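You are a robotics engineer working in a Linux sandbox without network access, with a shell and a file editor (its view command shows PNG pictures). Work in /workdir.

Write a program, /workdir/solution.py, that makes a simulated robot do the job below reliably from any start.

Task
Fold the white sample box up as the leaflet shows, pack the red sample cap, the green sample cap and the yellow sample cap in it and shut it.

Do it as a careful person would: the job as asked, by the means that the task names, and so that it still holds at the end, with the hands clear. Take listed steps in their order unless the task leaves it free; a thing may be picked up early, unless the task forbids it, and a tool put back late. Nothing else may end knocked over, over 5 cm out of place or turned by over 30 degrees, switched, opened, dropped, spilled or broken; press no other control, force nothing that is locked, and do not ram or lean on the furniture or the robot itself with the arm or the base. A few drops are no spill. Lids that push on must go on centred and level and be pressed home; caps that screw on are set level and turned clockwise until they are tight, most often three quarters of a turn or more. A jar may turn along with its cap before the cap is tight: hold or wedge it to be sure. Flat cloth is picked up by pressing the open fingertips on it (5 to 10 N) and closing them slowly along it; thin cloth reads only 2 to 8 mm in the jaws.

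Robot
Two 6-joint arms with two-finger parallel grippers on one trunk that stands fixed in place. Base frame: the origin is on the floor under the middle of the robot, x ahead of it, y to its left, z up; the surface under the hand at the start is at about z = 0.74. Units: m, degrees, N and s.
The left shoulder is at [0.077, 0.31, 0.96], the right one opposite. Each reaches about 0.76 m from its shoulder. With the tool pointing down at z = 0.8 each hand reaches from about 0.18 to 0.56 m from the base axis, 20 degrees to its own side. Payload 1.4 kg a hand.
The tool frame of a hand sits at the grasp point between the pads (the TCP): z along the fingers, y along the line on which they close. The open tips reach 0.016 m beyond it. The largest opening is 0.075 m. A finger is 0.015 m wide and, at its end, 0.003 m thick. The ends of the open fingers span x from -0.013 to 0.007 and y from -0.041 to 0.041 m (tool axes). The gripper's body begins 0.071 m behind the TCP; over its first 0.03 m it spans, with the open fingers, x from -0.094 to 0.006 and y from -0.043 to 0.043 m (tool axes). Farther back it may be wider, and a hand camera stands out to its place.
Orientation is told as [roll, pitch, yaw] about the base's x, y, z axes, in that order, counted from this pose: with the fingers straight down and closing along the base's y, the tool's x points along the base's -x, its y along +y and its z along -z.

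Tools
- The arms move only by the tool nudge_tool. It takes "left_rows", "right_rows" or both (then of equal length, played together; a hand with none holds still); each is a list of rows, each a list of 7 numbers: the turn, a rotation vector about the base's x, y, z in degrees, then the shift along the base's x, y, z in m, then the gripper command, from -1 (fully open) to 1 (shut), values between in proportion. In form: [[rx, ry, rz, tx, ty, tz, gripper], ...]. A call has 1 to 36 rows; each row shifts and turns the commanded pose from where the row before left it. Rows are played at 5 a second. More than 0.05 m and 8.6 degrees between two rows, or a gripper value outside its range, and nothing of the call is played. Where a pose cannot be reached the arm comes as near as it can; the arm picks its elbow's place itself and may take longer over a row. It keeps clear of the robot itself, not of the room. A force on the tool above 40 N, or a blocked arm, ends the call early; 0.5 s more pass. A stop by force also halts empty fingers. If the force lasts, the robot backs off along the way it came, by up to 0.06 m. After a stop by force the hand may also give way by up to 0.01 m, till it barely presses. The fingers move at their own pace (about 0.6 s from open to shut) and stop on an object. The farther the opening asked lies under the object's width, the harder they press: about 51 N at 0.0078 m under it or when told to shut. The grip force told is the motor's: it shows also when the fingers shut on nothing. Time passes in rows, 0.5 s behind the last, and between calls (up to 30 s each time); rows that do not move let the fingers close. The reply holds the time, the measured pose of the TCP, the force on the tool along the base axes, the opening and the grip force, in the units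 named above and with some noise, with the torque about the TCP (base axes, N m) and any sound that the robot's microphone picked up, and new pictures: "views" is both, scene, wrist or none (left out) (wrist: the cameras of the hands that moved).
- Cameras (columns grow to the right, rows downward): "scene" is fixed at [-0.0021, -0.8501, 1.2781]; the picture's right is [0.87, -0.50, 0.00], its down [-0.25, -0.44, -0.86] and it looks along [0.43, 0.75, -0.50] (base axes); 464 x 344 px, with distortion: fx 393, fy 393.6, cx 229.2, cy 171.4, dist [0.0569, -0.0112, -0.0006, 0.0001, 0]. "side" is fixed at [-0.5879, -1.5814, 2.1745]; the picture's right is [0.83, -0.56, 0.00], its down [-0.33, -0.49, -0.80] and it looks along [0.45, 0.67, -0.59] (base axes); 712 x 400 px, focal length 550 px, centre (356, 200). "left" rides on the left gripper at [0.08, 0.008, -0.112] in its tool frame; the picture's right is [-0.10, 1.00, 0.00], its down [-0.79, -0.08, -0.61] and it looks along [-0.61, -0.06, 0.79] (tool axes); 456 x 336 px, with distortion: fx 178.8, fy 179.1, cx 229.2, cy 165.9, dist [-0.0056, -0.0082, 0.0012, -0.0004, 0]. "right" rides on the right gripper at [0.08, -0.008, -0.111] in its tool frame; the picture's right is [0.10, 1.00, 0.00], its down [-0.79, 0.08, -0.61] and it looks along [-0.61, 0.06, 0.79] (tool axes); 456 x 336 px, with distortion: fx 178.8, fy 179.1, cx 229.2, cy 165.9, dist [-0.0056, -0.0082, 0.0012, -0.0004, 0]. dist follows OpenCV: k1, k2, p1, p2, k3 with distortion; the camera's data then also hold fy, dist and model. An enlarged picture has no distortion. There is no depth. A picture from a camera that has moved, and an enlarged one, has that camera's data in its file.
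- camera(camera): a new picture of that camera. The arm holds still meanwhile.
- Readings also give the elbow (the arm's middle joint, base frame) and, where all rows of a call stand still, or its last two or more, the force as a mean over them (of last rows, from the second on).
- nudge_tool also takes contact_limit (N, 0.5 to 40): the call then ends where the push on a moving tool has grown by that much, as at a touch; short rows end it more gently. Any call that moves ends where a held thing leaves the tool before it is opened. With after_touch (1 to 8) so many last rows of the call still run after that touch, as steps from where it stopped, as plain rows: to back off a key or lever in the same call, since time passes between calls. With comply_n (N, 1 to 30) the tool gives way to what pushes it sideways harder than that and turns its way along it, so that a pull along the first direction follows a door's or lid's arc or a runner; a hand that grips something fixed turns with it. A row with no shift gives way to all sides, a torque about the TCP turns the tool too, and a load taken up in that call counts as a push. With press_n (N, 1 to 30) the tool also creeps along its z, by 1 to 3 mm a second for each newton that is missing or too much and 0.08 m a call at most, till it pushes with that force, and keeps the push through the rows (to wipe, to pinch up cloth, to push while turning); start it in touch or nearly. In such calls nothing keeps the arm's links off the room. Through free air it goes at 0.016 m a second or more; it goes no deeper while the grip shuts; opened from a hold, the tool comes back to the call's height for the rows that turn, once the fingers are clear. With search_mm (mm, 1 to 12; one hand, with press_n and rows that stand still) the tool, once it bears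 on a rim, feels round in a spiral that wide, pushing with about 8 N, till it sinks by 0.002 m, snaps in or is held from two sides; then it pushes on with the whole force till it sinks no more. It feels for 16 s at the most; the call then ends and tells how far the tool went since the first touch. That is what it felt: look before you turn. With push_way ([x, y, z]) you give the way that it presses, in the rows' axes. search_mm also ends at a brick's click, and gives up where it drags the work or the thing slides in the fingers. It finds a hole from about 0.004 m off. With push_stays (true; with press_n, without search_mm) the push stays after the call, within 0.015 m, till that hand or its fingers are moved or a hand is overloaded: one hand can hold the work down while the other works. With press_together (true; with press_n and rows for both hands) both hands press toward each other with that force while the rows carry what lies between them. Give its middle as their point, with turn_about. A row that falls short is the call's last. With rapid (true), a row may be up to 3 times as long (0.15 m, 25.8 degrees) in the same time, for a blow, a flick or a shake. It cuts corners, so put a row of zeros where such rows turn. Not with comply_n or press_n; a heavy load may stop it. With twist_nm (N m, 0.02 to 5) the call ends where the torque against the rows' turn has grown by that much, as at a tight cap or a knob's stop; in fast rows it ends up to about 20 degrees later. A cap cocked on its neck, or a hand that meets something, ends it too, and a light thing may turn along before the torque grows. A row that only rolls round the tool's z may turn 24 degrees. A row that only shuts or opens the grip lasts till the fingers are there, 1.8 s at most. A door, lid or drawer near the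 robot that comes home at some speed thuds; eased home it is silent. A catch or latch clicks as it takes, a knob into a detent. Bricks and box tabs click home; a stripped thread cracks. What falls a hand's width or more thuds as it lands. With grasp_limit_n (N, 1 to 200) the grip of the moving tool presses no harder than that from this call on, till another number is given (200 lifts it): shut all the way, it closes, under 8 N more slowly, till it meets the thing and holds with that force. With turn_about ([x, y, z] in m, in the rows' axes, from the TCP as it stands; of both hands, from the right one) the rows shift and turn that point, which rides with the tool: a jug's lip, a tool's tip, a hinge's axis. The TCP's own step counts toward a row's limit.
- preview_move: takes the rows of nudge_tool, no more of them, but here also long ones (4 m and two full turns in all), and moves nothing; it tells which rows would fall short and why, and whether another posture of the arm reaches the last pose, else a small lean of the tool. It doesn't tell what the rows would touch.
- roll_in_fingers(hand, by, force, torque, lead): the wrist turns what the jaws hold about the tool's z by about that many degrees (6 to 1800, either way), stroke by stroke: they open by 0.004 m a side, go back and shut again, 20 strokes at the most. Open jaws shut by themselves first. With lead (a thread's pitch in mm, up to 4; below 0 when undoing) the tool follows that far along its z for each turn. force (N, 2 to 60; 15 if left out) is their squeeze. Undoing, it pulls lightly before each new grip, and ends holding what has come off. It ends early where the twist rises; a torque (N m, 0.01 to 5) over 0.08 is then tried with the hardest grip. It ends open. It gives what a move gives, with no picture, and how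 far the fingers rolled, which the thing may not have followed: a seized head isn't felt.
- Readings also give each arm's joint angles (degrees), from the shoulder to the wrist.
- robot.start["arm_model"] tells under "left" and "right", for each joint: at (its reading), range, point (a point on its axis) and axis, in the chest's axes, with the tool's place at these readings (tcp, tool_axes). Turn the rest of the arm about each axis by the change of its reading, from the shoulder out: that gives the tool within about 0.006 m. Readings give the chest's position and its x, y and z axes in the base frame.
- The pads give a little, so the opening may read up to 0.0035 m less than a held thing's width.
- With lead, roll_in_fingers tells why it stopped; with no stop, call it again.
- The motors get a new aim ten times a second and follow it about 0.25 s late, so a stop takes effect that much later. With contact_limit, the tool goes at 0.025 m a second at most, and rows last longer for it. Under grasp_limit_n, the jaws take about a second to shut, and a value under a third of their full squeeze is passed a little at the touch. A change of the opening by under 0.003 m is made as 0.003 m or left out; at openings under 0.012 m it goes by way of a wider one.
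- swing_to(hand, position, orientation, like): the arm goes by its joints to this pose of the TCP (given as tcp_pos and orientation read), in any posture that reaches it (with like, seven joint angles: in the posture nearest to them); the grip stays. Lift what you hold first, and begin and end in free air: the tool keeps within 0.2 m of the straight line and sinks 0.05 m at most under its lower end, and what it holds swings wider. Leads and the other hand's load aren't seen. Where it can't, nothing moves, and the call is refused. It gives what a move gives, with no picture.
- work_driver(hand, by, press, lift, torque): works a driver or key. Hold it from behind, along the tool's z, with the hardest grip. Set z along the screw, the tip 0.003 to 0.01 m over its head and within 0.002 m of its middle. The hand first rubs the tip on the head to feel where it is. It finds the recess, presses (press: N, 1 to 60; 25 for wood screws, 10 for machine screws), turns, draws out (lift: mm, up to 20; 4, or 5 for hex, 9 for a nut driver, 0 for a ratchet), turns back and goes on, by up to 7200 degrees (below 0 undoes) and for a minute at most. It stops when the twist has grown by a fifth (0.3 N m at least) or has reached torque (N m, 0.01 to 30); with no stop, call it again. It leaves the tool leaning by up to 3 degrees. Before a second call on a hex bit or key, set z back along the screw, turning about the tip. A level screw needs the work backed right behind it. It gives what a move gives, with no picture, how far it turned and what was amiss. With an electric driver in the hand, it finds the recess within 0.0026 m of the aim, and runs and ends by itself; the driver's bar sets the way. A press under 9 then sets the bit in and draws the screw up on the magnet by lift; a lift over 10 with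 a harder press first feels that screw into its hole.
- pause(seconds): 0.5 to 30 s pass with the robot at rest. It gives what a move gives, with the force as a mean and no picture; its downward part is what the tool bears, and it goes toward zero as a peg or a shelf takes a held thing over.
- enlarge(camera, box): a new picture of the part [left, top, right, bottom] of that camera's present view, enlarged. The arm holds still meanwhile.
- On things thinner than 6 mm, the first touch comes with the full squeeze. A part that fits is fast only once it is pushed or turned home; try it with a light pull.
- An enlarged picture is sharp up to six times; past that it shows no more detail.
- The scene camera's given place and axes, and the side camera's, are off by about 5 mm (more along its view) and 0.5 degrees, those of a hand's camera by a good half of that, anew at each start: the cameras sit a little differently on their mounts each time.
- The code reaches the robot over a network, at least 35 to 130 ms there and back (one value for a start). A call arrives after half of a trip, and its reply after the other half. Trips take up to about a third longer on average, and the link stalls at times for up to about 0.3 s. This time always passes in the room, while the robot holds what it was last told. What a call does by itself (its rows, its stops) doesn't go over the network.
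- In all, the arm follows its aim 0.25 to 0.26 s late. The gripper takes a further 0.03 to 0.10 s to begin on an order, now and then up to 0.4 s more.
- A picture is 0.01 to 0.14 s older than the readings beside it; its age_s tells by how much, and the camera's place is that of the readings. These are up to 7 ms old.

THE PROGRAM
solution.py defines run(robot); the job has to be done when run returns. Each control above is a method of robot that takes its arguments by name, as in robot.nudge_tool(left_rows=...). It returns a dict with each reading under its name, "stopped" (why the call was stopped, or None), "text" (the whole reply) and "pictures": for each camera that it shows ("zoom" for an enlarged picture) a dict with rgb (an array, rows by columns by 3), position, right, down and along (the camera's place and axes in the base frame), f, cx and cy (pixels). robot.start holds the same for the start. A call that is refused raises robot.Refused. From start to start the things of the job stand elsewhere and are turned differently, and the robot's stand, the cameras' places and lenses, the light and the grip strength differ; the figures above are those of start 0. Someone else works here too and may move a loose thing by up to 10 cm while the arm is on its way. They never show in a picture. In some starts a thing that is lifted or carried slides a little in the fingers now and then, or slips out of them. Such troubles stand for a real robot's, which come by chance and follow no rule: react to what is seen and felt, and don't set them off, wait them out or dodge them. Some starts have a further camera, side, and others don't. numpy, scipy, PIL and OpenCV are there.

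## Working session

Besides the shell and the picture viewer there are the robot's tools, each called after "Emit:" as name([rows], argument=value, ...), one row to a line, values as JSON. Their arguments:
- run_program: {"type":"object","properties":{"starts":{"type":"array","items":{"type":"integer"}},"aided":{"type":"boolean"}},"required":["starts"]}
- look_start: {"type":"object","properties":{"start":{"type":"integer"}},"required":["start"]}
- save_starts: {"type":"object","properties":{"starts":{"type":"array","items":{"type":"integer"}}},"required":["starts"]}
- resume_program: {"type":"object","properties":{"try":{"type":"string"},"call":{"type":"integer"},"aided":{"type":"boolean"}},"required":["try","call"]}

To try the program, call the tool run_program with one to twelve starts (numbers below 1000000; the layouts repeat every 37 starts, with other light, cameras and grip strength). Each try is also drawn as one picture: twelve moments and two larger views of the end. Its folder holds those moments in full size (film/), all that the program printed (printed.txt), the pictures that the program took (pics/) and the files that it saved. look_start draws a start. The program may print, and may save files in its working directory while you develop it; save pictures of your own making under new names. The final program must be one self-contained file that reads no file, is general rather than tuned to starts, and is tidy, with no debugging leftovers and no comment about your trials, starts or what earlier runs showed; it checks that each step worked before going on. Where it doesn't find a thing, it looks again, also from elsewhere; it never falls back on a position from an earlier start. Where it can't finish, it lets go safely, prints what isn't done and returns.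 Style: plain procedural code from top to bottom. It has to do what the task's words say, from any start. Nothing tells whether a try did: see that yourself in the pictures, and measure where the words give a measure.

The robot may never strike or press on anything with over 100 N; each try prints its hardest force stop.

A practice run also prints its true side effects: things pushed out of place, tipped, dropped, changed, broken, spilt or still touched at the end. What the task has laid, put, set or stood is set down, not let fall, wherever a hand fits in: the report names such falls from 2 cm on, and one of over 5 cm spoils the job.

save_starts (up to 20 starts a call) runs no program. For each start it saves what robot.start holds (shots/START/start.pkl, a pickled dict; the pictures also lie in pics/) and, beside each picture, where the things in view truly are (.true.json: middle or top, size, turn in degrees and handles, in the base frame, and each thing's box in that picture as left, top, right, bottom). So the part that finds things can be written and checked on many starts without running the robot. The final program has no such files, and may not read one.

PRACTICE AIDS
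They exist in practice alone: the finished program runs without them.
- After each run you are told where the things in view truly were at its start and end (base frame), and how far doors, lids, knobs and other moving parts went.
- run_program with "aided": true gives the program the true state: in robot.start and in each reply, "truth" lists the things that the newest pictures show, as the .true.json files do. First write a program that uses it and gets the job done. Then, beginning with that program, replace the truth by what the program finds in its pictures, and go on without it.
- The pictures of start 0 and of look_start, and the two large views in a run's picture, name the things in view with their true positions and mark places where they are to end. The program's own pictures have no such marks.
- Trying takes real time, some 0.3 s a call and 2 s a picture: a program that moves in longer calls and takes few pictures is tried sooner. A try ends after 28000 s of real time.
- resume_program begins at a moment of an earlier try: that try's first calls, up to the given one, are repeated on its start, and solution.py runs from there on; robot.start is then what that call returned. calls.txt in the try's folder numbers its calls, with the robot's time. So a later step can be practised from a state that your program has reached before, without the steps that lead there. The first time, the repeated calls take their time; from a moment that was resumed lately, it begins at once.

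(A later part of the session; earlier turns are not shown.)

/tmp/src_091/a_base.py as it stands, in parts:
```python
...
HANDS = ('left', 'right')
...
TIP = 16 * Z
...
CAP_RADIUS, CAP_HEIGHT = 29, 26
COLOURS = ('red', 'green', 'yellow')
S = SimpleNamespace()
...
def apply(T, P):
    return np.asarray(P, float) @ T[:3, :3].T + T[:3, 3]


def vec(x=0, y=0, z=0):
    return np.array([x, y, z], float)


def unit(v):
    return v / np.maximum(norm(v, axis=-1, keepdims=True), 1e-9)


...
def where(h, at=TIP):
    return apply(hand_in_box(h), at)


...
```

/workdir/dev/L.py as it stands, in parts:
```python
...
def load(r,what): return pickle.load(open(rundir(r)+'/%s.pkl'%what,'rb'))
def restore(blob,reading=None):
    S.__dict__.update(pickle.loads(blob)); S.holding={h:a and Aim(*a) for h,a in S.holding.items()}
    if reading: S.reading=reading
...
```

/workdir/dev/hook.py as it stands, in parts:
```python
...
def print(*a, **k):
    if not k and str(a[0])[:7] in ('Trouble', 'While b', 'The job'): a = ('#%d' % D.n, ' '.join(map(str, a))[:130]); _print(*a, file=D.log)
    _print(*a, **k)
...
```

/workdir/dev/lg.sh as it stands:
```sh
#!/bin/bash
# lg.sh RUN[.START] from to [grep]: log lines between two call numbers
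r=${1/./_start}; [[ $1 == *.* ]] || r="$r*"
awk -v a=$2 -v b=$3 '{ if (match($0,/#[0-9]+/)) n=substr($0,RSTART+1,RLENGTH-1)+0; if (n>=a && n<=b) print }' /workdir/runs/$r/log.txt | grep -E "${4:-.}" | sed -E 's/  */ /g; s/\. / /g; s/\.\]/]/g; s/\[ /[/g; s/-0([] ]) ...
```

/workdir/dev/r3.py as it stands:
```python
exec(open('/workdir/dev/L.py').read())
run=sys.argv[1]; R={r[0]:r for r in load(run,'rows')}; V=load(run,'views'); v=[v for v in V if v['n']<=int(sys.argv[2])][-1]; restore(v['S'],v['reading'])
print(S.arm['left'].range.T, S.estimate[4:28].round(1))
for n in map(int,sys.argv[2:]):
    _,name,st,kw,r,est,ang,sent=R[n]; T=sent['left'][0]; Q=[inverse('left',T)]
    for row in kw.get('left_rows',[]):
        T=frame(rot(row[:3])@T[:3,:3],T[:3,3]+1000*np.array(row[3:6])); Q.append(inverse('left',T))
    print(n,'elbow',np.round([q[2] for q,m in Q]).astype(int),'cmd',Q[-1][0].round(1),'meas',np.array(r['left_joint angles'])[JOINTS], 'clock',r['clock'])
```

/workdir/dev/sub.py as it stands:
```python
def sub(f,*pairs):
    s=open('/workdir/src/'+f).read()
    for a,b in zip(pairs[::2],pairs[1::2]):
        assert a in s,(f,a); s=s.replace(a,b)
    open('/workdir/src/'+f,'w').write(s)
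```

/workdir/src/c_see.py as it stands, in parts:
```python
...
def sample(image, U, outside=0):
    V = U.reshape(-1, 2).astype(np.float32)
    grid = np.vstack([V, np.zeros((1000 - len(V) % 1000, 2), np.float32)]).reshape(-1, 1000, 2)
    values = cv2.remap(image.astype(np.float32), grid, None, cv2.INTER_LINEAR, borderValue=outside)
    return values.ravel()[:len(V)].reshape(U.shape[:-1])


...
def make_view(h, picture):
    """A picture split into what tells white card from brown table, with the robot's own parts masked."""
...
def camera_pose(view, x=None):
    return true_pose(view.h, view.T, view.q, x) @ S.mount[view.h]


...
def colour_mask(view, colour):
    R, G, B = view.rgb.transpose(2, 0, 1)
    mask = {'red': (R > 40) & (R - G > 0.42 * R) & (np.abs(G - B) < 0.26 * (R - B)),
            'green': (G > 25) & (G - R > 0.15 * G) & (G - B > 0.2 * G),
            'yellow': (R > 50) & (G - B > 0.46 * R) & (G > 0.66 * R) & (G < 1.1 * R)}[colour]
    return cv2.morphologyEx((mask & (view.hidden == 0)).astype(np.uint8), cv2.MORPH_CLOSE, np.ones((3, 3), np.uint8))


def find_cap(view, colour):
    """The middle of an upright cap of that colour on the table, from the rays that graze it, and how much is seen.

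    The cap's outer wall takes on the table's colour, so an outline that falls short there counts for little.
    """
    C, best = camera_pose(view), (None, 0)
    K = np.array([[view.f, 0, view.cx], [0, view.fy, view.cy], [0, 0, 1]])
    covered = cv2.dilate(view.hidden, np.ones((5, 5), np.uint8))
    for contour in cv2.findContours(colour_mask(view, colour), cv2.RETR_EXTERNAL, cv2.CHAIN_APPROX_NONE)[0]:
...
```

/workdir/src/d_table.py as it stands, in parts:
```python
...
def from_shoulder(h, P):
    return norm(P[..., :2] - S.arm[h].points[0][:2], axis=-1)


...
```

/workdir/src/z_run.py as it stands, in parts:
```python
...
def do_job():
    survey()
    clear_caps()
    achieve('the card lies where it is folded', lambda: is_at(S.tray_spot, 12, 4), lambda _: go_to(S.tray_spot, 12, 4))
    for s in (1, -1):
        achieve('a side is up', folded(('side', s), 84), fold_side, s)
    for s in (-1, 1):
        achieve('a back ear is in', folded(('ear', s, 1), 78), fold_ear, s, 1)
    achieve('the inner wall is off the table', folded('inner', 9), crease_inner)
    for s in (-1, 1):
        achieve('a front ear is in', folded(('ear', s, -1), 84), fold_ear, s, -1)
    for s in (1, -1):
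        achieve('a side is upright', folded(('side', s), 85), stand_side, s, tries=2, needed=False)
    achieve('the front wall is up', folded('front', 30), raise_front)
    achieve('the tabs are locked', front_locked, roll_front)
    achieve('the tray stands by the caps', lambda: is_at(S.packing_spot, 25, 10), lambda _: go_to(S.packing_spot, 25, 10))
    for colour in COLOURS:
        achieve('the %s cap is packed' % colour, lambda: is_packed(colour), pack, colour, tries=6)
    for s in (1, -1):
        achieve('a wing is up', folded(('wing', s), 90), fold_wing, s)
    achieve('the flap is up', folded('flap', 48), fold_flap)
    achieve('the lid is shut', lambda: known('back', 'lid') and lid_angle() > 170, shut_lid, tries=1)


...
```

```bash
cd /workdir; grep -h "REACH" runs/09[13]*/log.txt | sed -E 's/^#[0-9]+ //; s/row [0-9]+ \(row [0-9]+: //; s/short by.*//' | sort | uniq -c | sort -rn | cut -c1-170; W=200 dev/lg.sh 093.7 315 375 | grep -v lag | cut -c1-210
```

```text
     34 REACH roll_front left hand out of reach, approached as far as the a the arm can't take that pose from this posture; 
      9 REACH go_to/carry/settle left hand out of reach, approached as far as the a the arm can't take that pose from this posture; 
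      5 REACH raise_front left hand out of reach, approached as far as the a the arm can't take that pose from this posture; 
      4 REACH go_to/carry left hand out of reach, approached as far as the a the arm can't take that pose from this posture; 
      3 REACH go_to/carry/travel left hand out of reach, approached as far as the a the arm can't take that pose from this posture; 
      3 REACH go_to/carry/travel left hand out of reach, approached as far as the a joint 4 at its end (1 is at the shoulder); 
      3 REACH fold_side/crease/pinch right hand out of reach, approached as far as the  joint 4 at its end (1 is at the shoulder); 
      3 REACH fold_ear left hand out of reach, approached as far as the a the arm is stretched; 
      3 REACH crease_inner/crease/pinch right hand out of reach, approached as far as the  the arm can't take that pose from this posture; 
      3 REACH crease_inner/crease/pinch right hand out of reach, approached as far as the  joint 4 at its end (1 is at the shoulder); 
      2 REACH recover/back_off left hand out of reach, approached as far as the a the arm is stretched; 
      2 REACH fold_side/crease/pinch right hand out of reach, approached as far as the  the arm can't take that pose from this posture; 
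      2 REACH fold_ear/settle left hand out of reach, approached as far as the a the arm is stretched; 
      1 REACH go_to/drag left hand out of reach, approached as far as the a the arm is stretched; 
      1 REACH go_to/drag left hand out of reach, approached as far as the a the arm can't take that pose from this posture; 
      1 REACH fold_ear/travel right hand out of reach, approached as far as the  joint 4 at its end (1 is at the shoulder); 
      1 REACH fold_ear/travel left hand out of reach, approached as far as the a the arm is stretched; 
#315 SEE l inspect/look/glance ok 304/0.93 box 391,-196,174 (391,-203,173) rs=91 ls=90 rfe=94 rbe=95 lfe=93 lbe=85 fw=41 wt=2 iw=14
#315 CAPS red [461 191][470 183] green [373 132][382 127] yellow [638 142][646 131]
12@303 the front wall is up x1: box 391,-196,174 (391,-203,173) rs=91 ls=90 rfe=94 rbe=95 lfe=93 lbe=85 fw=41 wt=2 iw=14
==== step 13 call 315 the tabs are locked
 #316 roll_front/travel l [3 -166 108] w0 F[0 1 -1]
#318 SEE l roll_front/look/glance ok 287/0.91 box 391,-196,174 (391,-203,173) rs=91 ls=90 rfe=94 rbe=95 lfe=93 lbe=85 fw=41 wt=2 iw=14
#318 CAPS green [373 134][382 127] yellow [634 141][646 131]
 #319 roll_front l [3 -181 43] w0 F[0 -1 0] r [3 37 0] w0 F[1 0 16]
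 #320 roll_front/settle l [4 -142 19] w0 F[0 -1 0] r [3 37 0] w0 F[1 0 16]
 #321 roll_front/trace l [-3 -120 29] w0 F[1 -1 1] r [3 37 0] w0 F[1 0 17]
 #322 roll_front/trace l [-3 -111 37] w0 F[1 -2 0] r [3 36 0] w0 F[0 2 16]
 #323 roll_front/trace l [-2 -103 39] w0 F[-1 -2 0] r [3 37 0] w0 F[1 3 16]
 #324 roll_front/trace l [0 -97 40] w0 F[1 -2 0] r [3 37 1] w0 F[1 3 17]
 #325 roll_front/trace l [2 -94 52] w19 F[0 -2 0] r [3 37 0] w0 F[1 4 17]
 #326 roll_front/trace l [3 -94 54] w34 F[0 -2 1] r [3 37 0] w0 F[1 3 18]
 #327 roll_front/trace l [0 -91 57] w50 F[0 -2 1] r [3 37 0] w0 F[-1 2 17]
 #328 roll_front/trace l [1 -87 55] w56 F[0 -3 1] r [3 37 0] w0 F[0 2 17]
 #329 roll_front/trace l [1 -83 50] w59 F[1 -4 3] r [3 37 0] w0 F[1 1 16]
 #330 roll_front/trace l [1 -78 47] w56 F[-1 -3 2] r [3 37 0] w0 F[1 2 18]
 #331 roll_front/trace l [1 -72 49] w53 F[0 -2 3] r [3 37 0] w0 F[0 2 18]
 #332 roll_front/trace l [1 -67 46] w50 F[0 -2 3] r [3 37 0] w0 F[0 2 18]
 #333 roll_front/trace l [0 -67 42] w46 F[1 -4 2] r [3 37 0] w0 F[0 2 15]
 #334 roll_front l [0 -69 32] w43 F[1 -1 2] r [3 37 0] w0 F[0 1 17]
 #335 roll_front l [-3 -71 23] w40 F[0 1 4] r [3 38 0] w0 F[0 0 18]
 #336 roll_front l [-2 -81 21] w20 F[-1 0 3]
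#337 REACH roll_front left  row 2 (row 2: the arm can't take that pose from this posture; short by 0.002 m and 3.0 degrees)
 #337 roll_front l [0 -80 20] w20 F[0 -2 3]
 #338 roll_front l [0 -80 20] w20 F[1 -1 2]
 #339 roll_front l [-2 -85 23] w15 F[-1 1 5]
 #340 roll_front l [0 -82 24] w14 F[0 -2 4]
 #341 roll_front l [-1 -85 26] w14 F[-1 3 5]
 #342 roll_front l [1 -84 24] w12 F[0 -3 4]
 #343 roll_front l [-1 -85 26] w14 F[0 2 5]
 #344 roll_front l [0 -85 24] w9 F[-2 -1 5]
 #345 roll_front l [-1 -86 25] w12 F[-1 4 4]
 #346 roll_front l [4 -87 12] w20 F[-1 1 1]
 #347 roll_front l [5 -85 12] w15 F[-1 1 -2]
 #348 roll_front l [5 -85 12] w14 F[0 0 0]
 #349 roll_front l [6 -84 14] w20 F[1 3 2]
 #350 roll_front l [7 -86 14] w14 F[2 -2 1]
 #351 roll_front l [7 -84 16] w19 F[0 4 2]
 #352 roll_front l [8 -84 16] w14 F[0 0 1]
 #353 roll_front l [7 -84 17] w18 F[1 4 2]
 #354 roll_front l [8 -85 16] w14 F[3 -2 1]
 #355 roll_front l [7 -86 16] w13 F[0 3 3]
 #356 roll_front l [8 -87 11] w20 F[0 2 1]
 #357 roll_front l [7 -86 12] w14 F[-1 4 0]
 #358 roll_front l [7 -87 13] w10 F[-4 4 2]
 #359 roll_front l [8 -85 15] w18 F[1 4 2]
 #360 roll_front l [8 -88 14] w9 F[2 -1 0]
 #361 roll_front l [8 -85 17] w18 F[-1 7 4]
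 #362 roll_front l [10 -87 15] w9 F[3 -2 1]
 #363 roll_front l [10 -85 18] w17 F[1 4 3]
 #364 roll_front l [11 -86 15] w9 F[1 -3 2]
 #365 roll_front l [9 -87 17] w12 F[-1 6 1]
 #366 roll_front l [9 -88 11] w20 F[0 2 0]
 #367 roll_front l [8 -89 15] w33 F[0 1 -1]
 #368 roll_front l [8 -94 96] w32 F[-1 2 0] r [3 37 0] w0 F[0 0 16]
#370 SEE l inspect/look/glance ok 260/0.93 box 391,-194,174 (391,-201,173) rs=90 ls=90 rfe=94(90) rbe=95 lfe=93(89) lbe=85 fw=53 wt=36(53) iw=83(64)
#370 CAPS yellow [638 143][646 131]
 #371 roll_front/travel l [7 -172 108] w0 F[0 0 0]
 #372 roll_front/travel l [-1 -165 114] w0 F[0 0 0]
#374 SEE l roll_front/look/glance ok 164/0.87 box 390,-195,174 (391,-201,173) rs=90 ls=90 rfe=94(90) rbe=95 lfe=93(89) lbe=85 fw=53 wt=37(53) iw=84(64)
#374 CAPS red [460 190][470 183] green [373 132][382 127] yellow [635 140][646 131]
 #375 roll_front l [-2 -182 45] w0 F[0 0 1] r [1 36 0] w0 F[0 -1 17]
```

```bash
cd /workdir; python3 dev/r3.py 093.7 335 336 337 338 339 340 341 367 368 371 372; python3 - <<'E'
exec(open('/workdir/dev/L.py').read())
R={r[0]:r for r in load('093.7','rows')}
for n in (337,338): print(np.round(R[n][3]['left_rows'],3)); print({k:v for k,v in R[n][4].items() if not k.startswith('right') and 'chest' not in k})
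E
```

```text
[[-148.  -88.    2.  -88.    2. -118.]
 [ 173.  118.  175.   88.  178.  118.]] [-1.2  0.4  1.6  0.3 -0.2  3.8  0.3  0.3 -0.2 -0.4 -0.3 -0.  -4.4  3.5  0.  -0.  -1.6  0.1  0.2 -0.1 -0.4 -0.1  0.1  0.1]
335 elbow [53 46 37 37] cmd [51.2 73.2 36.7 59.5 99.2 40. ] meas [51.4 70.2 38.2 56.5 97.5 40.3] clock 512.9
336 elbow [37 37 37 37 37 37 37 37 37] cmd [51.5 72.3 36.8 60.3 99.9 40. ] meas [51.6 70.2 38.4 57.6 99.5 40.3] clock 515.1
337 elbow [37 19  7  7] cmd [ 53.5  87.2   7.2  80.2 105.5  41.2] meas [ 52.2  80.6  17.2  71.4 100.9  41. ] clock 516.3
338 elbow [15  7] cmd [ 53.5  87.2   7.2  80.2 105.5  41.2] meas [ 52.2  80.9  16.6  71.8 101.1  41.1] clock 517.1
339 elbow [ 7 16 35 46 54 60 60] cmd [49.  61.6 60.  41.1 92.5 39.4] meas [48.4 57.2 65.8 34.7 90.8 39.1] clock 518.9
340 elbow [60 53 44 30  8  7  7] cmd [ 54.   87.6   6.6  81.8 106.8  41.6] meas [ 52.2  79.   19.7  70.7 101.5  40.7] clock 520.6
341 elbow [ 7  8 30 44 53 60 60] cmd [49.  61.6 60.  41.1 92.5 39.4] meas [48.2 55.8 68.  32.7 90.  38.3] clock 523.0
367 elbow [40 39 39 39 39] cmd [51.2 70.2 39.2 58.6 99.9 39.7] meas [49.  58.7 63.9 38.6 91.9 39.1] clock 571.0
368 elbow [39 37 34 30 22 12] cmd [51.  74.3 12.1 81.5 99.9 39.5] meas [48.6 53.4 54.6 54.  92.6 38.8] clock 572.6
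371 elbow [13  9 32 42 50 56 61 66 71 75 79 82 82 82] cmd [39.  37.5 82.3 37.  83.3 32.5] meas [35.6 32.9 93.6 25.8 75.1 32.5] clock 577.9
372 elbow [94 88 82 82] cmd [39.  37.5 82.3 37.  83.3 32.5] meas [38.8 37.  82.1 37.2 83.1 32.2] clock 579.1
[[ 3.68  -0.54  -0.026 -0.001 -0.002 -0.001  1.   ]
 [ 3.68  -0.54  -0.026 -0.001 -0.002 -0.001  1.   ]
 [-0.     0.    -0.     0.     0.     0.     1.   ]]
{'stopped': None, 'clock': 516.3, 'left_tcp_pos': [0.3961, -0.1277, 0.7842], 'left_orientation': [1.0, -15.2, -10.2], 'left_contact_force': [0.5, 1.5, 2.8], 'left_ft_torque': [-0.67, 0.1, 0.11], 'left_gripper_width': 0.0204, 'left_grasp_force': 24.1, 'left_joint angles': [52.2, 80.6, 0.0, 17.2, 71.4, 100.9, 41.0], 'left_elbow': [0.232, 0.0789, 1.003], 'left hand out of reach, approached as far as the arm can': "row 2 (row 2: the arm can't take that pose from this posture; short by 0.002 m and 3.0 degrees)", "left joints allow a turn about the tool's z of": [0.0, 0.0]}
[[ 3.089 -0.453 -0.022 -0.    -0.001 -0.     1.   ]]
{'stopped': None, 'clock': 517.1, 'left_tcp_pos': [0.3959, -0.1278, 0.7845], 'left_orientation': [1.2, -15.4, -10.2], 'left_contact_force': [-0.4, 1.3, 2.1], 'left_ft_torque': [-0.64, 0.16, 0.02], 'left_gripper_width': 0.0204, 'left_grasp_force': 23.4, 'left_joint angles': [52.2, 80.9, 0.0, 16.6, 71.8, 101.1, 41.1], 'left_elbow': [0.2319, 0.0779, 1.002], "left joints allow a turn about the tool's z of": [0.0, 0.0]}
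```

```bash
cd /workdir; W=200 dev/lg.sh 093.4 296 362 | grep -v "lag\|CAPS" | cut -c1-190 | sed 's/roll_front//'
```

```text
 #296 raise_front/settle l [0 -175 10] w60 F[1 0 1] r [0 36 -1] w0 F[-1 -1 15]
 #297 raise_front l [-1 -163 11] w60 F[1 -3 3] r [0 34 0] w0 F[0 3 14]
 #298 raise_front l [-2 -142 52] w60 F[-1 -2 -2] r [0 36 -1] w0 F[0 4 17]
 #299 raise_front l [0 -110 91] w60 F[0 -2 1] r [0 37 -1] w0 F[-2 1 16]
 #300 raise_front l [-1 -46 90] w60 F[0 -1 2] r [0 36 -1] w0 F[-1 1 15]
 #301 raise_front l [4 -162 117] w60 F[-2 1 0] r [0 37 -1] w0 F[0 0 16]
#303 SEE l inspect/look/glance ok 291/0.93 box 403,-146,179 (416,-149,179) rs=90 ls=85 rfe=94 rbe=94 lfe=89 lbe=83 fw=42 wt=3(8) iw=16(12)
12@291 the front wall is up x1: box 403,-146,179 (416,-149,179) rs=90 ls=85 rfe=94 rbe=94 lfe=89 lbe=83 fw=42 wt=3(8) iw=16(12)
==== step 13 call 303 the tabs are locked
 #304 /travel l [4 -166 109] w0 F[0 0 0]
#306 SEE l /look/glance ok 263/0.93 box 404,-145,179 (416,-149,179) rs=90 ls=85 rfe=94 rbe=94 lfe=89 lbe=83 fw=41 wt=3(8) iw=16(12)
 #307  l [3 -181 43] w0 F[0 -1 1] r [2 36 -1] w0 F[0 -1 15]
 #308 /settle l [1 -143 19] w0 F[0 0 1] r [2 37 -1] w0 F[-1 0 15]
 #309 /trace l [0 -121 28] w0 F[1 -2 0] r [2 36 0] w0 F[0 -1 15]
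 #310 /trace l [0 -109 36] w0 F[0 -2 1] r [3 35 -1] w0 F[1 1 15]
 #311 /trace l [-1 -102 38] w0 F[-1 -2 -1] r [2 36 -1] w0 F[1 2 15]
 #312 /trace l [0 -97 39] w0 F[0 -2 0] r [2 36 -1] w0 F[0 2 17]
 #313 /trace l [1 -94 55] w19 F[1 -1 1] r [2 37 -1] w0 F[0 3 17]
 #314 /trace l [-2 -94 56] w34 F[1 -1 0] r [2 37 -1] w0 F[0 2 16]
 #315 /trace l [0 -92 56] w50 F[0 -1 1] r [2 37 -1] w0 F[0 2 16]
 #316 /trace l [1 -88 54] w56 F[0 -3 1] r [2 37 0] w0 F[-1 0 15]
 #317 /trace l [1 -83 49] w59 F[0 -5 2] r [2 36 -1] w0 F[0 2 15]
 #318 /trace l [1 -77 50] w56 F[0 -3 2] r [2 36 0] w0 F[0 1 15]
 #319 /trace l [1 -68 51] w53 F[-1 -1 3] r [2 36 0] w0 F[0 3 16]
 #320 /trace l [0 -68 46] w50 F[0 -1 4] r [2 36 0] w0 F[-1 2 17]
 #321 /trace l [0 -66 46] w46 F[1 -3 4] r [2 36 -1] w0 F[0 4 16]
 #322  l [-1 -68 39] w43 F[2 -2 5] r [2 37 -1] w0 F[1 1 18]
 #323  l [-3 -73 17] w40 F[2 1 2] r [2 37 -1] w0 F[0 0 15]
 #324  l [-2 -86 16] w9 F[-2 1 0]
 #325  l [-1 -85 17] w10 F[3 -4 2]
 #326  l [-3 -85 16] w12 F[-1 3 2]
 #327  l [-1 -85 18] w11 F[1 -4 0]
 #328  l [-2 -85 16] w12 F[-2 4 1]
 #329  l [-1 -85 17] w12 F[0 -3 2]
 #330  l [-2 -85 16] w11 F[-2 4 1]
 #331  l [-1 -85 20] w12 F[0 -4 2]
 #332  l [-2 -86 16] w9 F[-3 3 2]
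 #333  l [2 -85 11] w20 F[-1 2 1]
 #334  l [2 -87 11] w9 F[-2 1 0]
 #335  l [4 -86 11] w10 F[3 -5 1]
 #336  l [2 -85 12] w14 F[-1 4 0]
 #337  l [4 -87 12] w12 F[0 -2 0]
 #338  l [2 -85 12] w14 F[-1 4 0]
 #339  l [4 -86 14] w12 F[1 -4 0]
 #340  l [3 -86 12] w12 F[1 2 1]
 #341  l [4 -87 12] w14 F[3 -5 0]
 #342  l [3 -87 13] w9 F[-1 2 0]
 #343  l [5 -86 8] w20 F[1 1 1]
 #344  l [5 -88 7] w8 F[1 0 -3]
 #345  l [7 -86 12] w9 F[2 -3 1]
 #346  l [7 -90 8] w12 F[0 5 1]
 #347  l [8 -86 16] w10 F[2 -4 2]
 #348  l [7 -89 9] w12 F[-1 5 1]
 #349  l [8 -85 21] w10 F[3 -5 3]
 #350  l [7 -88 9] w11 F[-2 8 0]
 #351  l [7 -83 26] w10 F[5 -7 3]
 #352  l [6 -89 9] w8 F[0 2 0]
 #353  l [7 -87 5] w20 F[-1 1 0]
 #354  l [5 -83 17] w32 F[1 2 0]
 #355  l [3 -88 97] w32 F[-1 0 0] r [2 36 -1] w0 F[0 1 15]
#357 SEE l inspect/look/glance ok 213/0.96 box 406,-143,179 (418,-146,178) rs=91 ls=85 rfe=94(90) rbe=94 lfe=89 lbe=83 fw=53 wt=43(38) iw=67(71)
 #358 /travel l [3 -166 108] w0 F[-1 0 0]
#360 SEE l /look/glance ok 205/0.93 box 406,-143,179 (418,-146,178) rs=90 ls=85 rfe=94(90) rbe=94 lfe=89 lbe=83 fw=53 wt=43(38) iw=67(71)
 #361  l [3 -183 46] w0 F[1 -1 1] r [2 36 -1] w0 F[1 -1 14]
 #362 /settle l [3 -143 22] w0 F[0 -1 0] r [3 36 -1] w0 F[0 -1 13]
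```

```bash
cd /workdir; W=220 dev/lg.sh 093.13 612 674 | grep -v "CAPS" | cut -c1-220 | sed 's/shut_lid//; s/rs=.*iw=[0-9()]* //'
```

```text
 #612 fold_flap/push_over/trace l [11 186 0] w0 F[1 -4 17] r [0 295 36] w36 F[-1 4 -1]
 lag r [-0.4 6.1 2.5] aim [0 318 36]
 #613 fold_flap/push_over/trace l [11 185 0] w0 F[0 -4 15] r [0 287 36] w36 F[0 3 -1]
 lag r [-0.4 4.5 2.3] aim [0 308 35]
 #614 fold_flap/push_over/trace l [11 185 0] w0 F[0 -3 16] r [0 282 34] w36 F[0 3 0]
 lag r [0 -0.1 0.4] aim [0 300 32]
 #615 fold_flap/push_over l [10 184 1] w0 F[1 0 12] r [3 320 89] w35 F[0 0 0]
#617 SEE r inspect/look/glance ok 211/0.91 box 401,24,177 (414,27,177) lf=57 rlw=96 llw=96
20@580 the flap is up x1: box 401,24,177 (414,27,177) lf=57 rlw=96 llw=96
==== step 21 call 617 the lid is shut
 #618 /steady_tray/release l [9 189 84] w0 F[0 -1 0]
 #619 /steady_tray/travel l [3 -62 105] w0 F[0 0 0]
#621 SEE l steady_tray/look/glance ok 169/0.85 box 401,24,177 (414,26,177) lf=57 rlw=96 llw=96
 #622 /steady_tray/settle l [3 -63 67] w0 F[0 0 0]
 lag l [-2.5 -0.5 0.8] aim [0 -85 65]
 #623 /steady_tray/settle l [2 -63 68] w0 F[0 1 0]
 lag l [-1.9 0.1 0.3] aim [0 -85 65]
 #624 /steady_tray l [3 -64 57] w0 F[0 -2 4]
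 #625 /steady_tray l [4 -63 54] w0 F[1 -1 12]
 #626 /lift_lid/travel r [1 329 76] w35 F[0 -1 0]
#628 SEE r lift_lid/look/glance ok 364/0.86 box 398,25,177 (414,26,177) lf=58 rlw=96 llw=96
 #629 /lift_lid/settle r [2 347 49] w35 F[1 0 0]
 lag r [-1.5 0.5 2.3] aim [0 348 51]
 #630 /lift_lid r [-1 331 23] w35 F[1 0 0]
 #631 /lift_lid r [-1 328 23] w3 F[0 0 1]
 #632 /lift_lid r [-1 220 204] w3 F[0 1 -1]
 #633 /lift_lid r [0 306 107] w3 F[1 -1 0]
 #634 /lift_lid r [1 306 106] w40 F[1 0 0]
 #635 /lift_lid r [1 314 148] w40 F[-1 0 -2]
#637 SEE r lift_lid/inspect/look/glance ok 300/0.84 box 399,23,176 (413,25,177) bw=11 l=2(-1) lf=57 rlw=95 llw=95
 #638 /swing_lid/travel r [1 361 71] w0 F[-1 0 0]
 #639 /swing_lid/settle r [1 336 6] w0 F[0 1 0]
 lag r [-1.2 -0.5 0.5] aim [0 336 6]
 #640 /swing_lid r [2 295 3] w0 F[-1 1 -1]
 #641 /swing_lid/trace r [-1 269 56] w0 F[-1 2 -1]
 lag r [1.1 -0.9 1.6] aim [0 268 58]
 #642 /swing_lid/trace r [1 226 118] w0 F[-2 1 0]
 lag r [-0.6 0.3 2.2] aim [0 226 120]
 #643 /swing_lid/trace r [0 181 154] w10 F[0 0 -1]
 lag r [-0.5 1.6 0.8] aim [0 179 158]
 #644 /swing_lid/trace r [1 131 146] w30 F[0 2 0]
 lag r [-0.6 1.8 -6.5] aim [0 120 148]
 #645 /swing_lid/trace r [0 99 117] w47 F[-1 1 0]
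 lag r [-0.2 3.7 -4.1] aim [0 82 124]
 #646 /swing_lid/trace r [0 101 82] w54 F[1 2 2]
 lag r [0.3 -5.6 3.2] aim [0 71 96]
 #647 /swing_lid/trace r [1 98 73] w54 F[2 3 3]
 lag r [-0.8 -11.3 6.6] aim [0 62 90]
 #648 /swing_lid/trace r [1 87 66] w54 F[0 3 2]
 lag r [-0.7 -7.7 6.7] aim [0 55 83]
 #649 /swing_lid/trace r [1 81 59] w53 F[0 3 2]
 lag r [-0.5 -6.1 7.2] aim [0 50 77]
 #650 /tuck l [5 -142 76] w0 F[0 1 -1]
 #651 /tuck/travel l [1 -125 141] w52 F[-1 -1 1]
 #652 /tuck/travel l [1 -119 146] w52 F[0 -1 0]
 #653 /tuck/settle l [-1 -64 130] w52 F[0 -5 2]
 lag l [1 8.8 0.7] aim [0 -30 137]
 #654 /tuck/settle l [-1 -59 132] w52 F[0 -5 2]
 lag l [0.7 4 -1.3] aim [0 -30 137]
 #655 /tuck l [0 -67 113] w52 F[-1 -6 5]
 #656 /tuck r [-1 109 43] w0 F[1 0 0]
 #657 /tuck/settle r [0 104 42] w0 F[0 1 0]
 lag r [0.2 -2.4 0 ] aim [0 102 42]
 #658 /tuck l [6 -38 105] w44 F[1 -1 0] r [-1 88 46] w0 F[1 0 0]
 #659 /tuck l [9 -29 103] w39 F[-2 1 0] r [-3 77 49] w0 F[-2 0 0]
 #660 /tuck l [7 -36 85] w39 F[0 0 0] r [-3 77 49] w0 F[0 0 0]
 #661 /tuck l [8 -41 63] w39 F[0 0 0] r [-3 77 49] w0 F[-1 1 1]
 #662 /tuck l [6 -66 59] w55 F[0 -1 0] r [0 92 43] w0 F[0 -1 1]
 #663 /tuck l [9 -73 45] w60 F[-1 1 0] r [1 90 43] w0 F[0 0 0]
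 #664 /tuck l [20 -82 30] w60 F[-1 0 0] r [0 86 45] w0 F[0 0 0]
 #666 /tuck r [1 146 127] w0 F[0 0 -1]
 #667 /tuck l [7 -66 64] w60 F[-1 0 0]
 #668 /tuck l [6 -45 123] w60 F[0 -1 -1]
#670 SEE l tuck/inspect/look/glance ok 293/0.79 box 400,65,178 (411,69,179) bw=28(46) l=52(29) lf=57(76) rlw=96 llw=95
21@617 the lid is shut x1: box 400,65,178 (411,69,179) bw=28(46) l=52(29) lf=57(76) rlw=96 llw=95
#670 The job is not finished: could not see to it that the lid is shut
 #671 back_off l [8 7 125] w60 F[1 0 0]
 #672 back_off l [7 7 125] w60 F[1 -1 0]
 #673 back_off r [4 185 126] w0 F[0 0 0]
 #674 back_off r [4 185 126] w0 F[0 1 0]
calls 674 clock 1131.5
```

View /workdir/runs/093_start13/film.png

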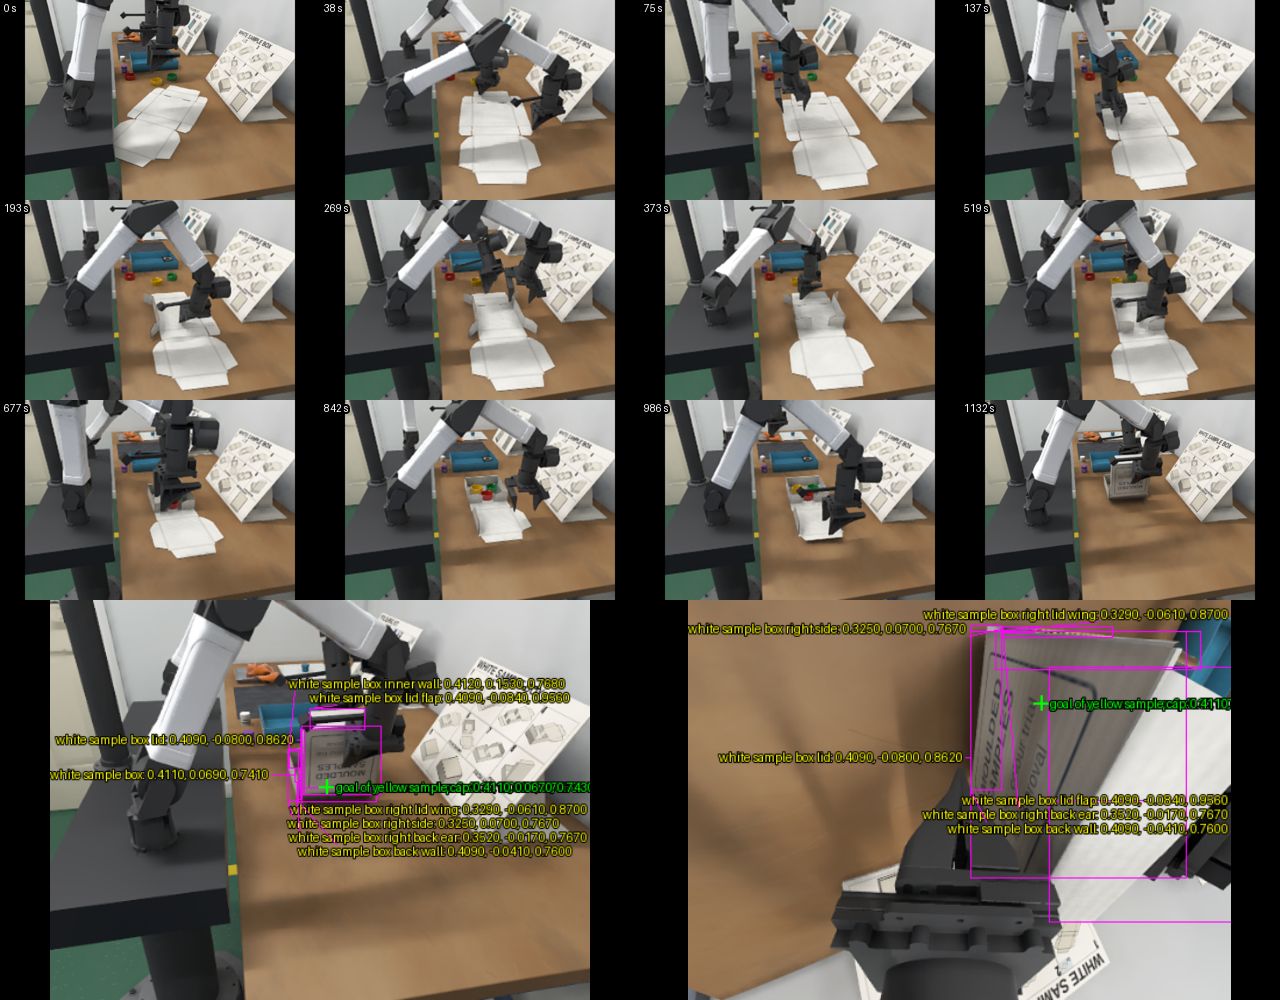

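```bash
cd /workdir; python3 - <<'E'
exec(open('dev/sub.py').read())
s=open('src/c_see.py').read()
i=s.index('def find_cap(')
s=s[:i]+'''def fit_cap(eye, rays, f, doubt):
    """The middle of a cap's bottom from the rays that graze it; its size in the picture tells of its height.

    The cap's outer wall takes on the table's colour, so an outline that falls short there counts for little.
    """
    def ends(z):
        return [(eye + rays * (z + up - eye[2]) / rays[:, 2:])[:, :2] for up in (1, CAP_HEIGHT)]

    P = vec(*np.vstack(ends(S.estimate[3])).mean(0), S.estimate[3])
    for scale in (20, 20, 12, 8, 5, 3, 2, 2, 2, 2):
        (low, high), pixel, drop = ends(P[2]), norm(P - eye) / f, eye[2] - P[2]
        t = np.clip(((P[:2] - low) * (high - low)).sum(1) / (((high - low) ** 2).sum(1) + 1e-6), 0, 1)
        d = low + t[:, None] * (high - low) - P[:2]
        r, n = norm(d, axis=1) - CAP_RADIUS + 0.5 * pixel, unit(d)
        wall_missed = (t < 0.9) & (r < -pixel)
        w = np.where(wall_missed, 0.03, 1) / (1 + (r / scale) ** 2) ** 2
        J = np.c_[n, np.full(len(n), CAP_RADIUS / drop)]
        prior = vec(0.5, 0.5, (w.sum() + 1) * (0.3 * scale * pixel / doubt) ** 2)
        step = np.linalg.solve(J.T @ (J * w[:, None]) + np.diag(prior), J.T @ (w * r) - prior * (P[2] - S.estimate[3]) * Z)
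        P = P + vec(*step[:2]) + min(step[2] / drop, 0.3) * (eye - P)
    close = np.abs(r) < 1.5 + 1.2 * pixel
    share = len(np.unique(np.arctan2(*n[close].T) // (np.pi / 12))) / 24
    return P - S.estimate[3] * Z, share * (close.mean() > 0.4 and pixel < 4.2)


def find_cap(view, colour):
    """Where a cap of that colour stands, and how much of it is seen. An arm far out is less sure of its height."""
    C, best = camera_pose(view), (None, 0)
    K = np.array([[view.f, 0, view.cx], [0, view.fy, view.cy], [0, 0, 1]])
    covered = cv2.dilate(view.hidden, np.ones((5, 5), np.uint8))
    doubt = np.interp(from_shoulder(view.h, view.T[:3, 3]), [520, 640], [1.5, 15])
    for contour in cv2.findContours(colour_mask(view, colour), cv2.RETR_EXTERNAL, cv2.CHAIN_APPROX_NONE)[0]:
        U = contour[:, 0].astype(float)
        U = U[(sample(covered, U + 2, 1) + sample(covered, U - 2, 1)) < 0.01]
        if len(U) < 20:
            continue
        rays = np.c_[cv2.undistortPoints(U[:, None], K, np.array(view.dist, float))[:, 0], np.ones(len(U))] @ C[:3, :3].T
        if rays[:, 2].max() < -0.1:
            P, share = fit_cap(C[:3, 3], rays, view.f, doubt)
            if P[0] > S.edge and abs(P[2]) < 3 * doubt and share > best[1]:
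                best = P, share
    return best
'''
open('src/c_see.py','w').write(s)
E
cat > dev/r5.py <<'E'
exec(open('/workdir/dev/L.py').read())
def rgb_of(p): return dict(p,rgb=cv2.imdecode(p['png'],1))
_fit=fit_cap
for run in sys.argv[1:]:
    for v in load(run,'views'):
        if 'take_cap' not in v['stack'] or 'overlook' in v['stack']: continue
        restore(v['S'],v['reading']); S.mounts_seen={h:[0]*9 for h in HANDS}; view=make_view(v['h'],rgb_of(v['picture'])); tip=apply(view.T,TIP)
        for c in COLOURS:
            t=v['truth'].get(c+' sample cap')
            if not t or norm(np.array(t['centre'][:2])*1000-tip[:2])>50: continue
            t=np.array(t['centre'][:2])*1000; out=[]
            for dd in (0.01,None,100):
                got=[]
                def fit_cap(e,r,f,d): got.append(_fit(e,r,f,dd or d)); return got[-1]
                find_cap(view,c); P,sh=max(got,key=lambda g:g[1]) if got else (vec(),0); out.append('%s %.2f'%((P-vec(*t)).round(0),sh))
            print(run,v['n'],c[0],'r%.0f z%.0f'%(from_shoulder('left',tip),tip[2]-740),*out,sep=' | ')
E
python3 dev/r5.py 093.8 093.16 093.13 093.3 093.7 | sed 's/\. / /g; s/\.\]/]/g'
```

```text
093.8 | 31 | r | r562 z76 | [ 18 -17   0] 1.00 | [ 17 -16   1] 1.00 | [ 16 -16   2] 1.00
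093.8 | 35 | r | r613 z78 | [ 14 -16   0] 1.00 | [ 12 -14   3] 1.00 | [ 12 -14   3] 1.00
093.8 | 39 | r | r600 z26 | [ 15 -17   0] 1.00 | [ 13 -15   2] 1.00 | [ 12 -15   2] 1.00
093.8 | 360 | r | r454 z72 | [  9 -11  -0] 1.00 | [  9 -11  -0] 1.00 | [ 10 -12  -2] 1.00
093.8 | 364 | r | r451 z31 | [  8 -11  -0] 1.00 | [  8 -12  -0] 1.00 | [ 11 -13  -2] 1.00
093.8 | 406 | g | r668 z96 | [ 17 -22  -0] 1.00 | [ 21 -24  -2] 1.00 | [ 21 -24  -2] 1.00
093.8 | 410 | g | r661 z49 | [ 22 -25  -0] 0.67 | [ 32 -30  -4] 1.00 | [ 32 -30  -4] 1.00
093.8 | 414 | g | r673 z39 | [ 37 -33   0] 0.83 | [ 33 -32   2] 1.00 | [ 33 -32   2] 1.00
093.16 | 561 | r | r382 z71 | [10 15 -0] 1.00 | [11 15 -0] 1.00 | [13 14 -3] 1.00
093.16 | 565 | r | r386 z36 | [10 15 -0] 1.00 | [10 14 -0] 1.00 | [14 13 -3] 1.00
093.16 | 588 | r | r394 z79 | [ 9 16 -0] 1.00 | [ 9 16 -0] 1.00 | [13 14 -3] 1.00
093.16 | 592 | r | r394 z37 | [ 7 16 -0] 0.83 | [ 8 16 -0] 0.96 | [13 14 -4] 1.00
093.16 | 610 | g | r554 z80 | [11 22 -0] 0.71 | [13 21 -2] 1.00 | [19 19 -7] 1.00
093.16 | 614 | g | r565 z41 | [10 21 -0] 0.67 | [15 18 -4] 1.00 | [18 17 -5] 1.00
093.16 | 632 | y | r674 z75 | [12 27 -0] 0.83 | [20 24 -4] 1.00 | [21 24 -4] 1.00
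093.13 | 370 | r | r206 z81 | [-10   4  -0] 0.79 | [-10   3  -0] 0.83 | [-12  -4  -7] 1.00
093.13 | 374 | r | r204 z44 | [-11   5  -0] 0.62 | [-12   5  -0] 0.67 | [-12  -5  -6] 0.96
093.13 | 392 | g | r430 z79 | [-15  -3  -0] 0.88 | [-15  -3  -0] 0.88 | [-8 -5 -6] 1.00
093.13 | 396 | g | r438 z41 | [-16  -3  -0] 0.75 | [-16  -3  -0] 0.88 | [-10  -5  -5] 1.00
093.13 | 414 | y | r365 z80 | [-14   0  -0] 0.96 | [-14   0  -0] 0.96 | [-10  -2  -6] 1.00
093.13 | 418 | y | r364 z41 | [-14   0  -0] 1.00 | [-14   0  -0] 1.00 | [-10  -2  -5] 1.00
093.3 | 16 | y | r396 z85 | [ 7  5 -0] 0.92 | [ 7  5 -0] 0.92 | [ 9  2 -7] 1.00
093.3 | 20 | y | r393 z43 | [ 9  5 -0] 1.00 | [ 9  5 -0] 1.00 | [ 9  4 -2] 1.00
093.3 | 394 | r | r223 z82 | [ 5  7 -0] 0.96 | [ 5  6 -0] 0.96 | [ 5  2 -4] 1.00
093.3 | 398 | r | r222 z44 | [ 5  8 -0] 0.71 | [ 5  8 -0] 0.79 | [ 4  1 -4] 1.00
093.3 | 416 | g | r378 z77 | [ 5  6 -0] 0.83 | [ 5  6 -0] 0.88 | [ 9  4 -6] 1.00
093.3 | 420 | g | r379 z40 | [ 4  6 -0] 0.92 | [ 4  6 -0] 0.96 | [ 8  4 -4] 1.00
093.3 | 438 | y | r323 z79 | [ 5  6 -0] 0.75 | [ 5  6 -0] 0.75 | [ 5  3 -3] 0.88
093.3 | 442 | y | r320 z42 | [ 4  7 -0] 0.75 | [ 4  6 -0] 0.75 | [ 5  3 -4] 1.00
093.7 | 428 | r | r424 z79 | [-10   9  -0] 1.00 | [-10   9  -0] 1.00 | [-9  9 -1] 1.00
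093.7 | 432 | r | r426 z41 | [-12   8  -0] 1.00 | [-11   8  -0] 1.00 | [-9  8 -1] 1.00
093.7 | 450 | g | r363 z81 | [-9  9 -0] 0.62 | [-9  9 -0] 0.62 | [-3  5 -7] 1.00
093.7 | 454 | g | r364 z42 | [-11   8  -0] 0.62 | [-10   8  -0] 0.67 | [-5  3 -5] 1.00
093.7 | 472 | y | r600 z83 | [-10  12  -0] 1.00 | [-5 10 -4] 1.00 | [-4 10 -4] 1.00
093.7 | 476 | y | r610 z46 | [-11  12  -0] 0.75 | [-5  9 -4] 1.00 | [-4  9 -4] 1.00
093.7 | 491 | y | r489 z82 | [-10  11  -0] 0.96 | [-10  11  -0] 0.96 | [-5  9 -7] 1.00
093.7 | 495 | y | r491 z40 | [-10  10  -0] 1.00 | [-10  10  -0] 1.00 | [-6  8 -5] 1.00
```

```bash
cd /workdir; python3 - <<'E'
exec(open('dev/sub.py').read())
sub('c_see.py','CAP_RADIUS + 0.5 * pixel','CAP_RADIUS + pixel')
E
python3 dev/r5.py 093.8 093.16 093.13 093.3 093.7 | sed 's/\. / /g; s/\.\]/]/g' | awk -F'|' '{print $3,$4,$5,$7}' | paste - - 
```

```text
 r   r562 z76   [ 18 -16   0] 1.00   [ 14 -14   5] 1.00	 r   r613 z78   [ 14 -16   0] 0.96   [ 10 -13   5] 1.00
 r   r600 z26   [ 14 -16   0] 1.00   [ 11 -14   3] 1.00	 r   r454 z72   [  9 -11   0] 1.00   [  8 -11   1] 1.00
 r   r451 z31   [  8 -12  -0] 1.00   [  9 -12  -0] 1.00	 g   r668 z96   [ 18 -23  -0] 1.00   [ 19 -23  -0] 1.00
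 g   r661 z49   [ 23 -25  -0] 0.75   [ 30 -28  -3] 1.00	 g   r673 z39   [ 36 -33   0] 0.67   [ 31 -30   3] 1.00
 r   r382 z71   [11 15 -0] 1.00   [11 14 -0] 1.00	 r   r386 z36   [10 14 -0] 1.00   [12 14 -1] 1.00
 r   r394 z79   [10 15 -0] 1.00   [11 15 -1] 1.00	 r   r394 z37   [ 8 16 -0] 1.00   [11 15 -2] 1.00
 g   r554 z80   [12 22 -0] 1.00   [16 20 -4] 1.00	 g   r565 z41   [10 20 -0] 0.79   [16 18 -4] 1.00
 y   r674 z75   [12 26 -0] 1.00   [18 25 -2] 1.00	 r   r206 z81   [-10   3  -0] 0.96   [-11  -2  -4] 1.00
 r   r204 z44   [-11   5  -0] 0.71   [-12  -3  -4] 0.96	 g   r430 z79   [-14  -3  -0] 1.00   [-11  -4  -3] 1.00
 g   r438 z41   [-16  -3  -0] 1.00   [-12  -4  -3] 1.00	 y   r365 z80   [-13  -0  -0] 1.00   [-11  -1  -2] 1.00
 y   r364 z41   [-13   0  -0] 1.00   [-11  -1  -2] 1.00	 y   r396 z85   [ 7  4 -0] 1.00   [ 8  3 -3] 1.00
 y   r393 z43   [9 4 0] 1.00   [9 5 1] 1.00	 r   r223 z82   [ 5  6 -0] 1.00   [ 5  4 -1] 1.00
 r   r222 z44   [ 5  7 -0] 0.96   [ 4  4 -2] 1.00	 g   r378 z77   [ 5  6 -0] 1.00   [ 7  5 -2] 1.00
 g   r379 z40   [ 5  6 -0] 1.00   [ 6  5 -1] 1.00	 y   r323 z79   [5 5 0] 0.88   [5 5 0] 0.88
 y   r320 z42   [ 5  6 -0] 0.83   [ 5  5 -1] 1.00	 r   r424 z79   [-10   9   0] 1.00   [-11   9   2] 1.00
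 r   r426 z41   [-11   8   0] 1.00   [-11   8   0] 1.00	 g   r363 z81   [-9  8 -0] 1.00   [-6  6 -3] 1.00
 g   r364 z42   [-10   7  -0] 1.00   [-6  4 -3] 1.00	 y   r600 z83   [-8 12 -0] 1.00   [-6 11 -2] 1.00
 y   r610 z46   [-11  11  -0] 1.00   [-6 10 -2] 1.00	 y   r489 z82   [-9 11 -0] 1.00   [-7 10 -3] 1.00
 y   r491 z40   [-10  10  -0] 1.00   [-7  9 -2] 1.00	
```

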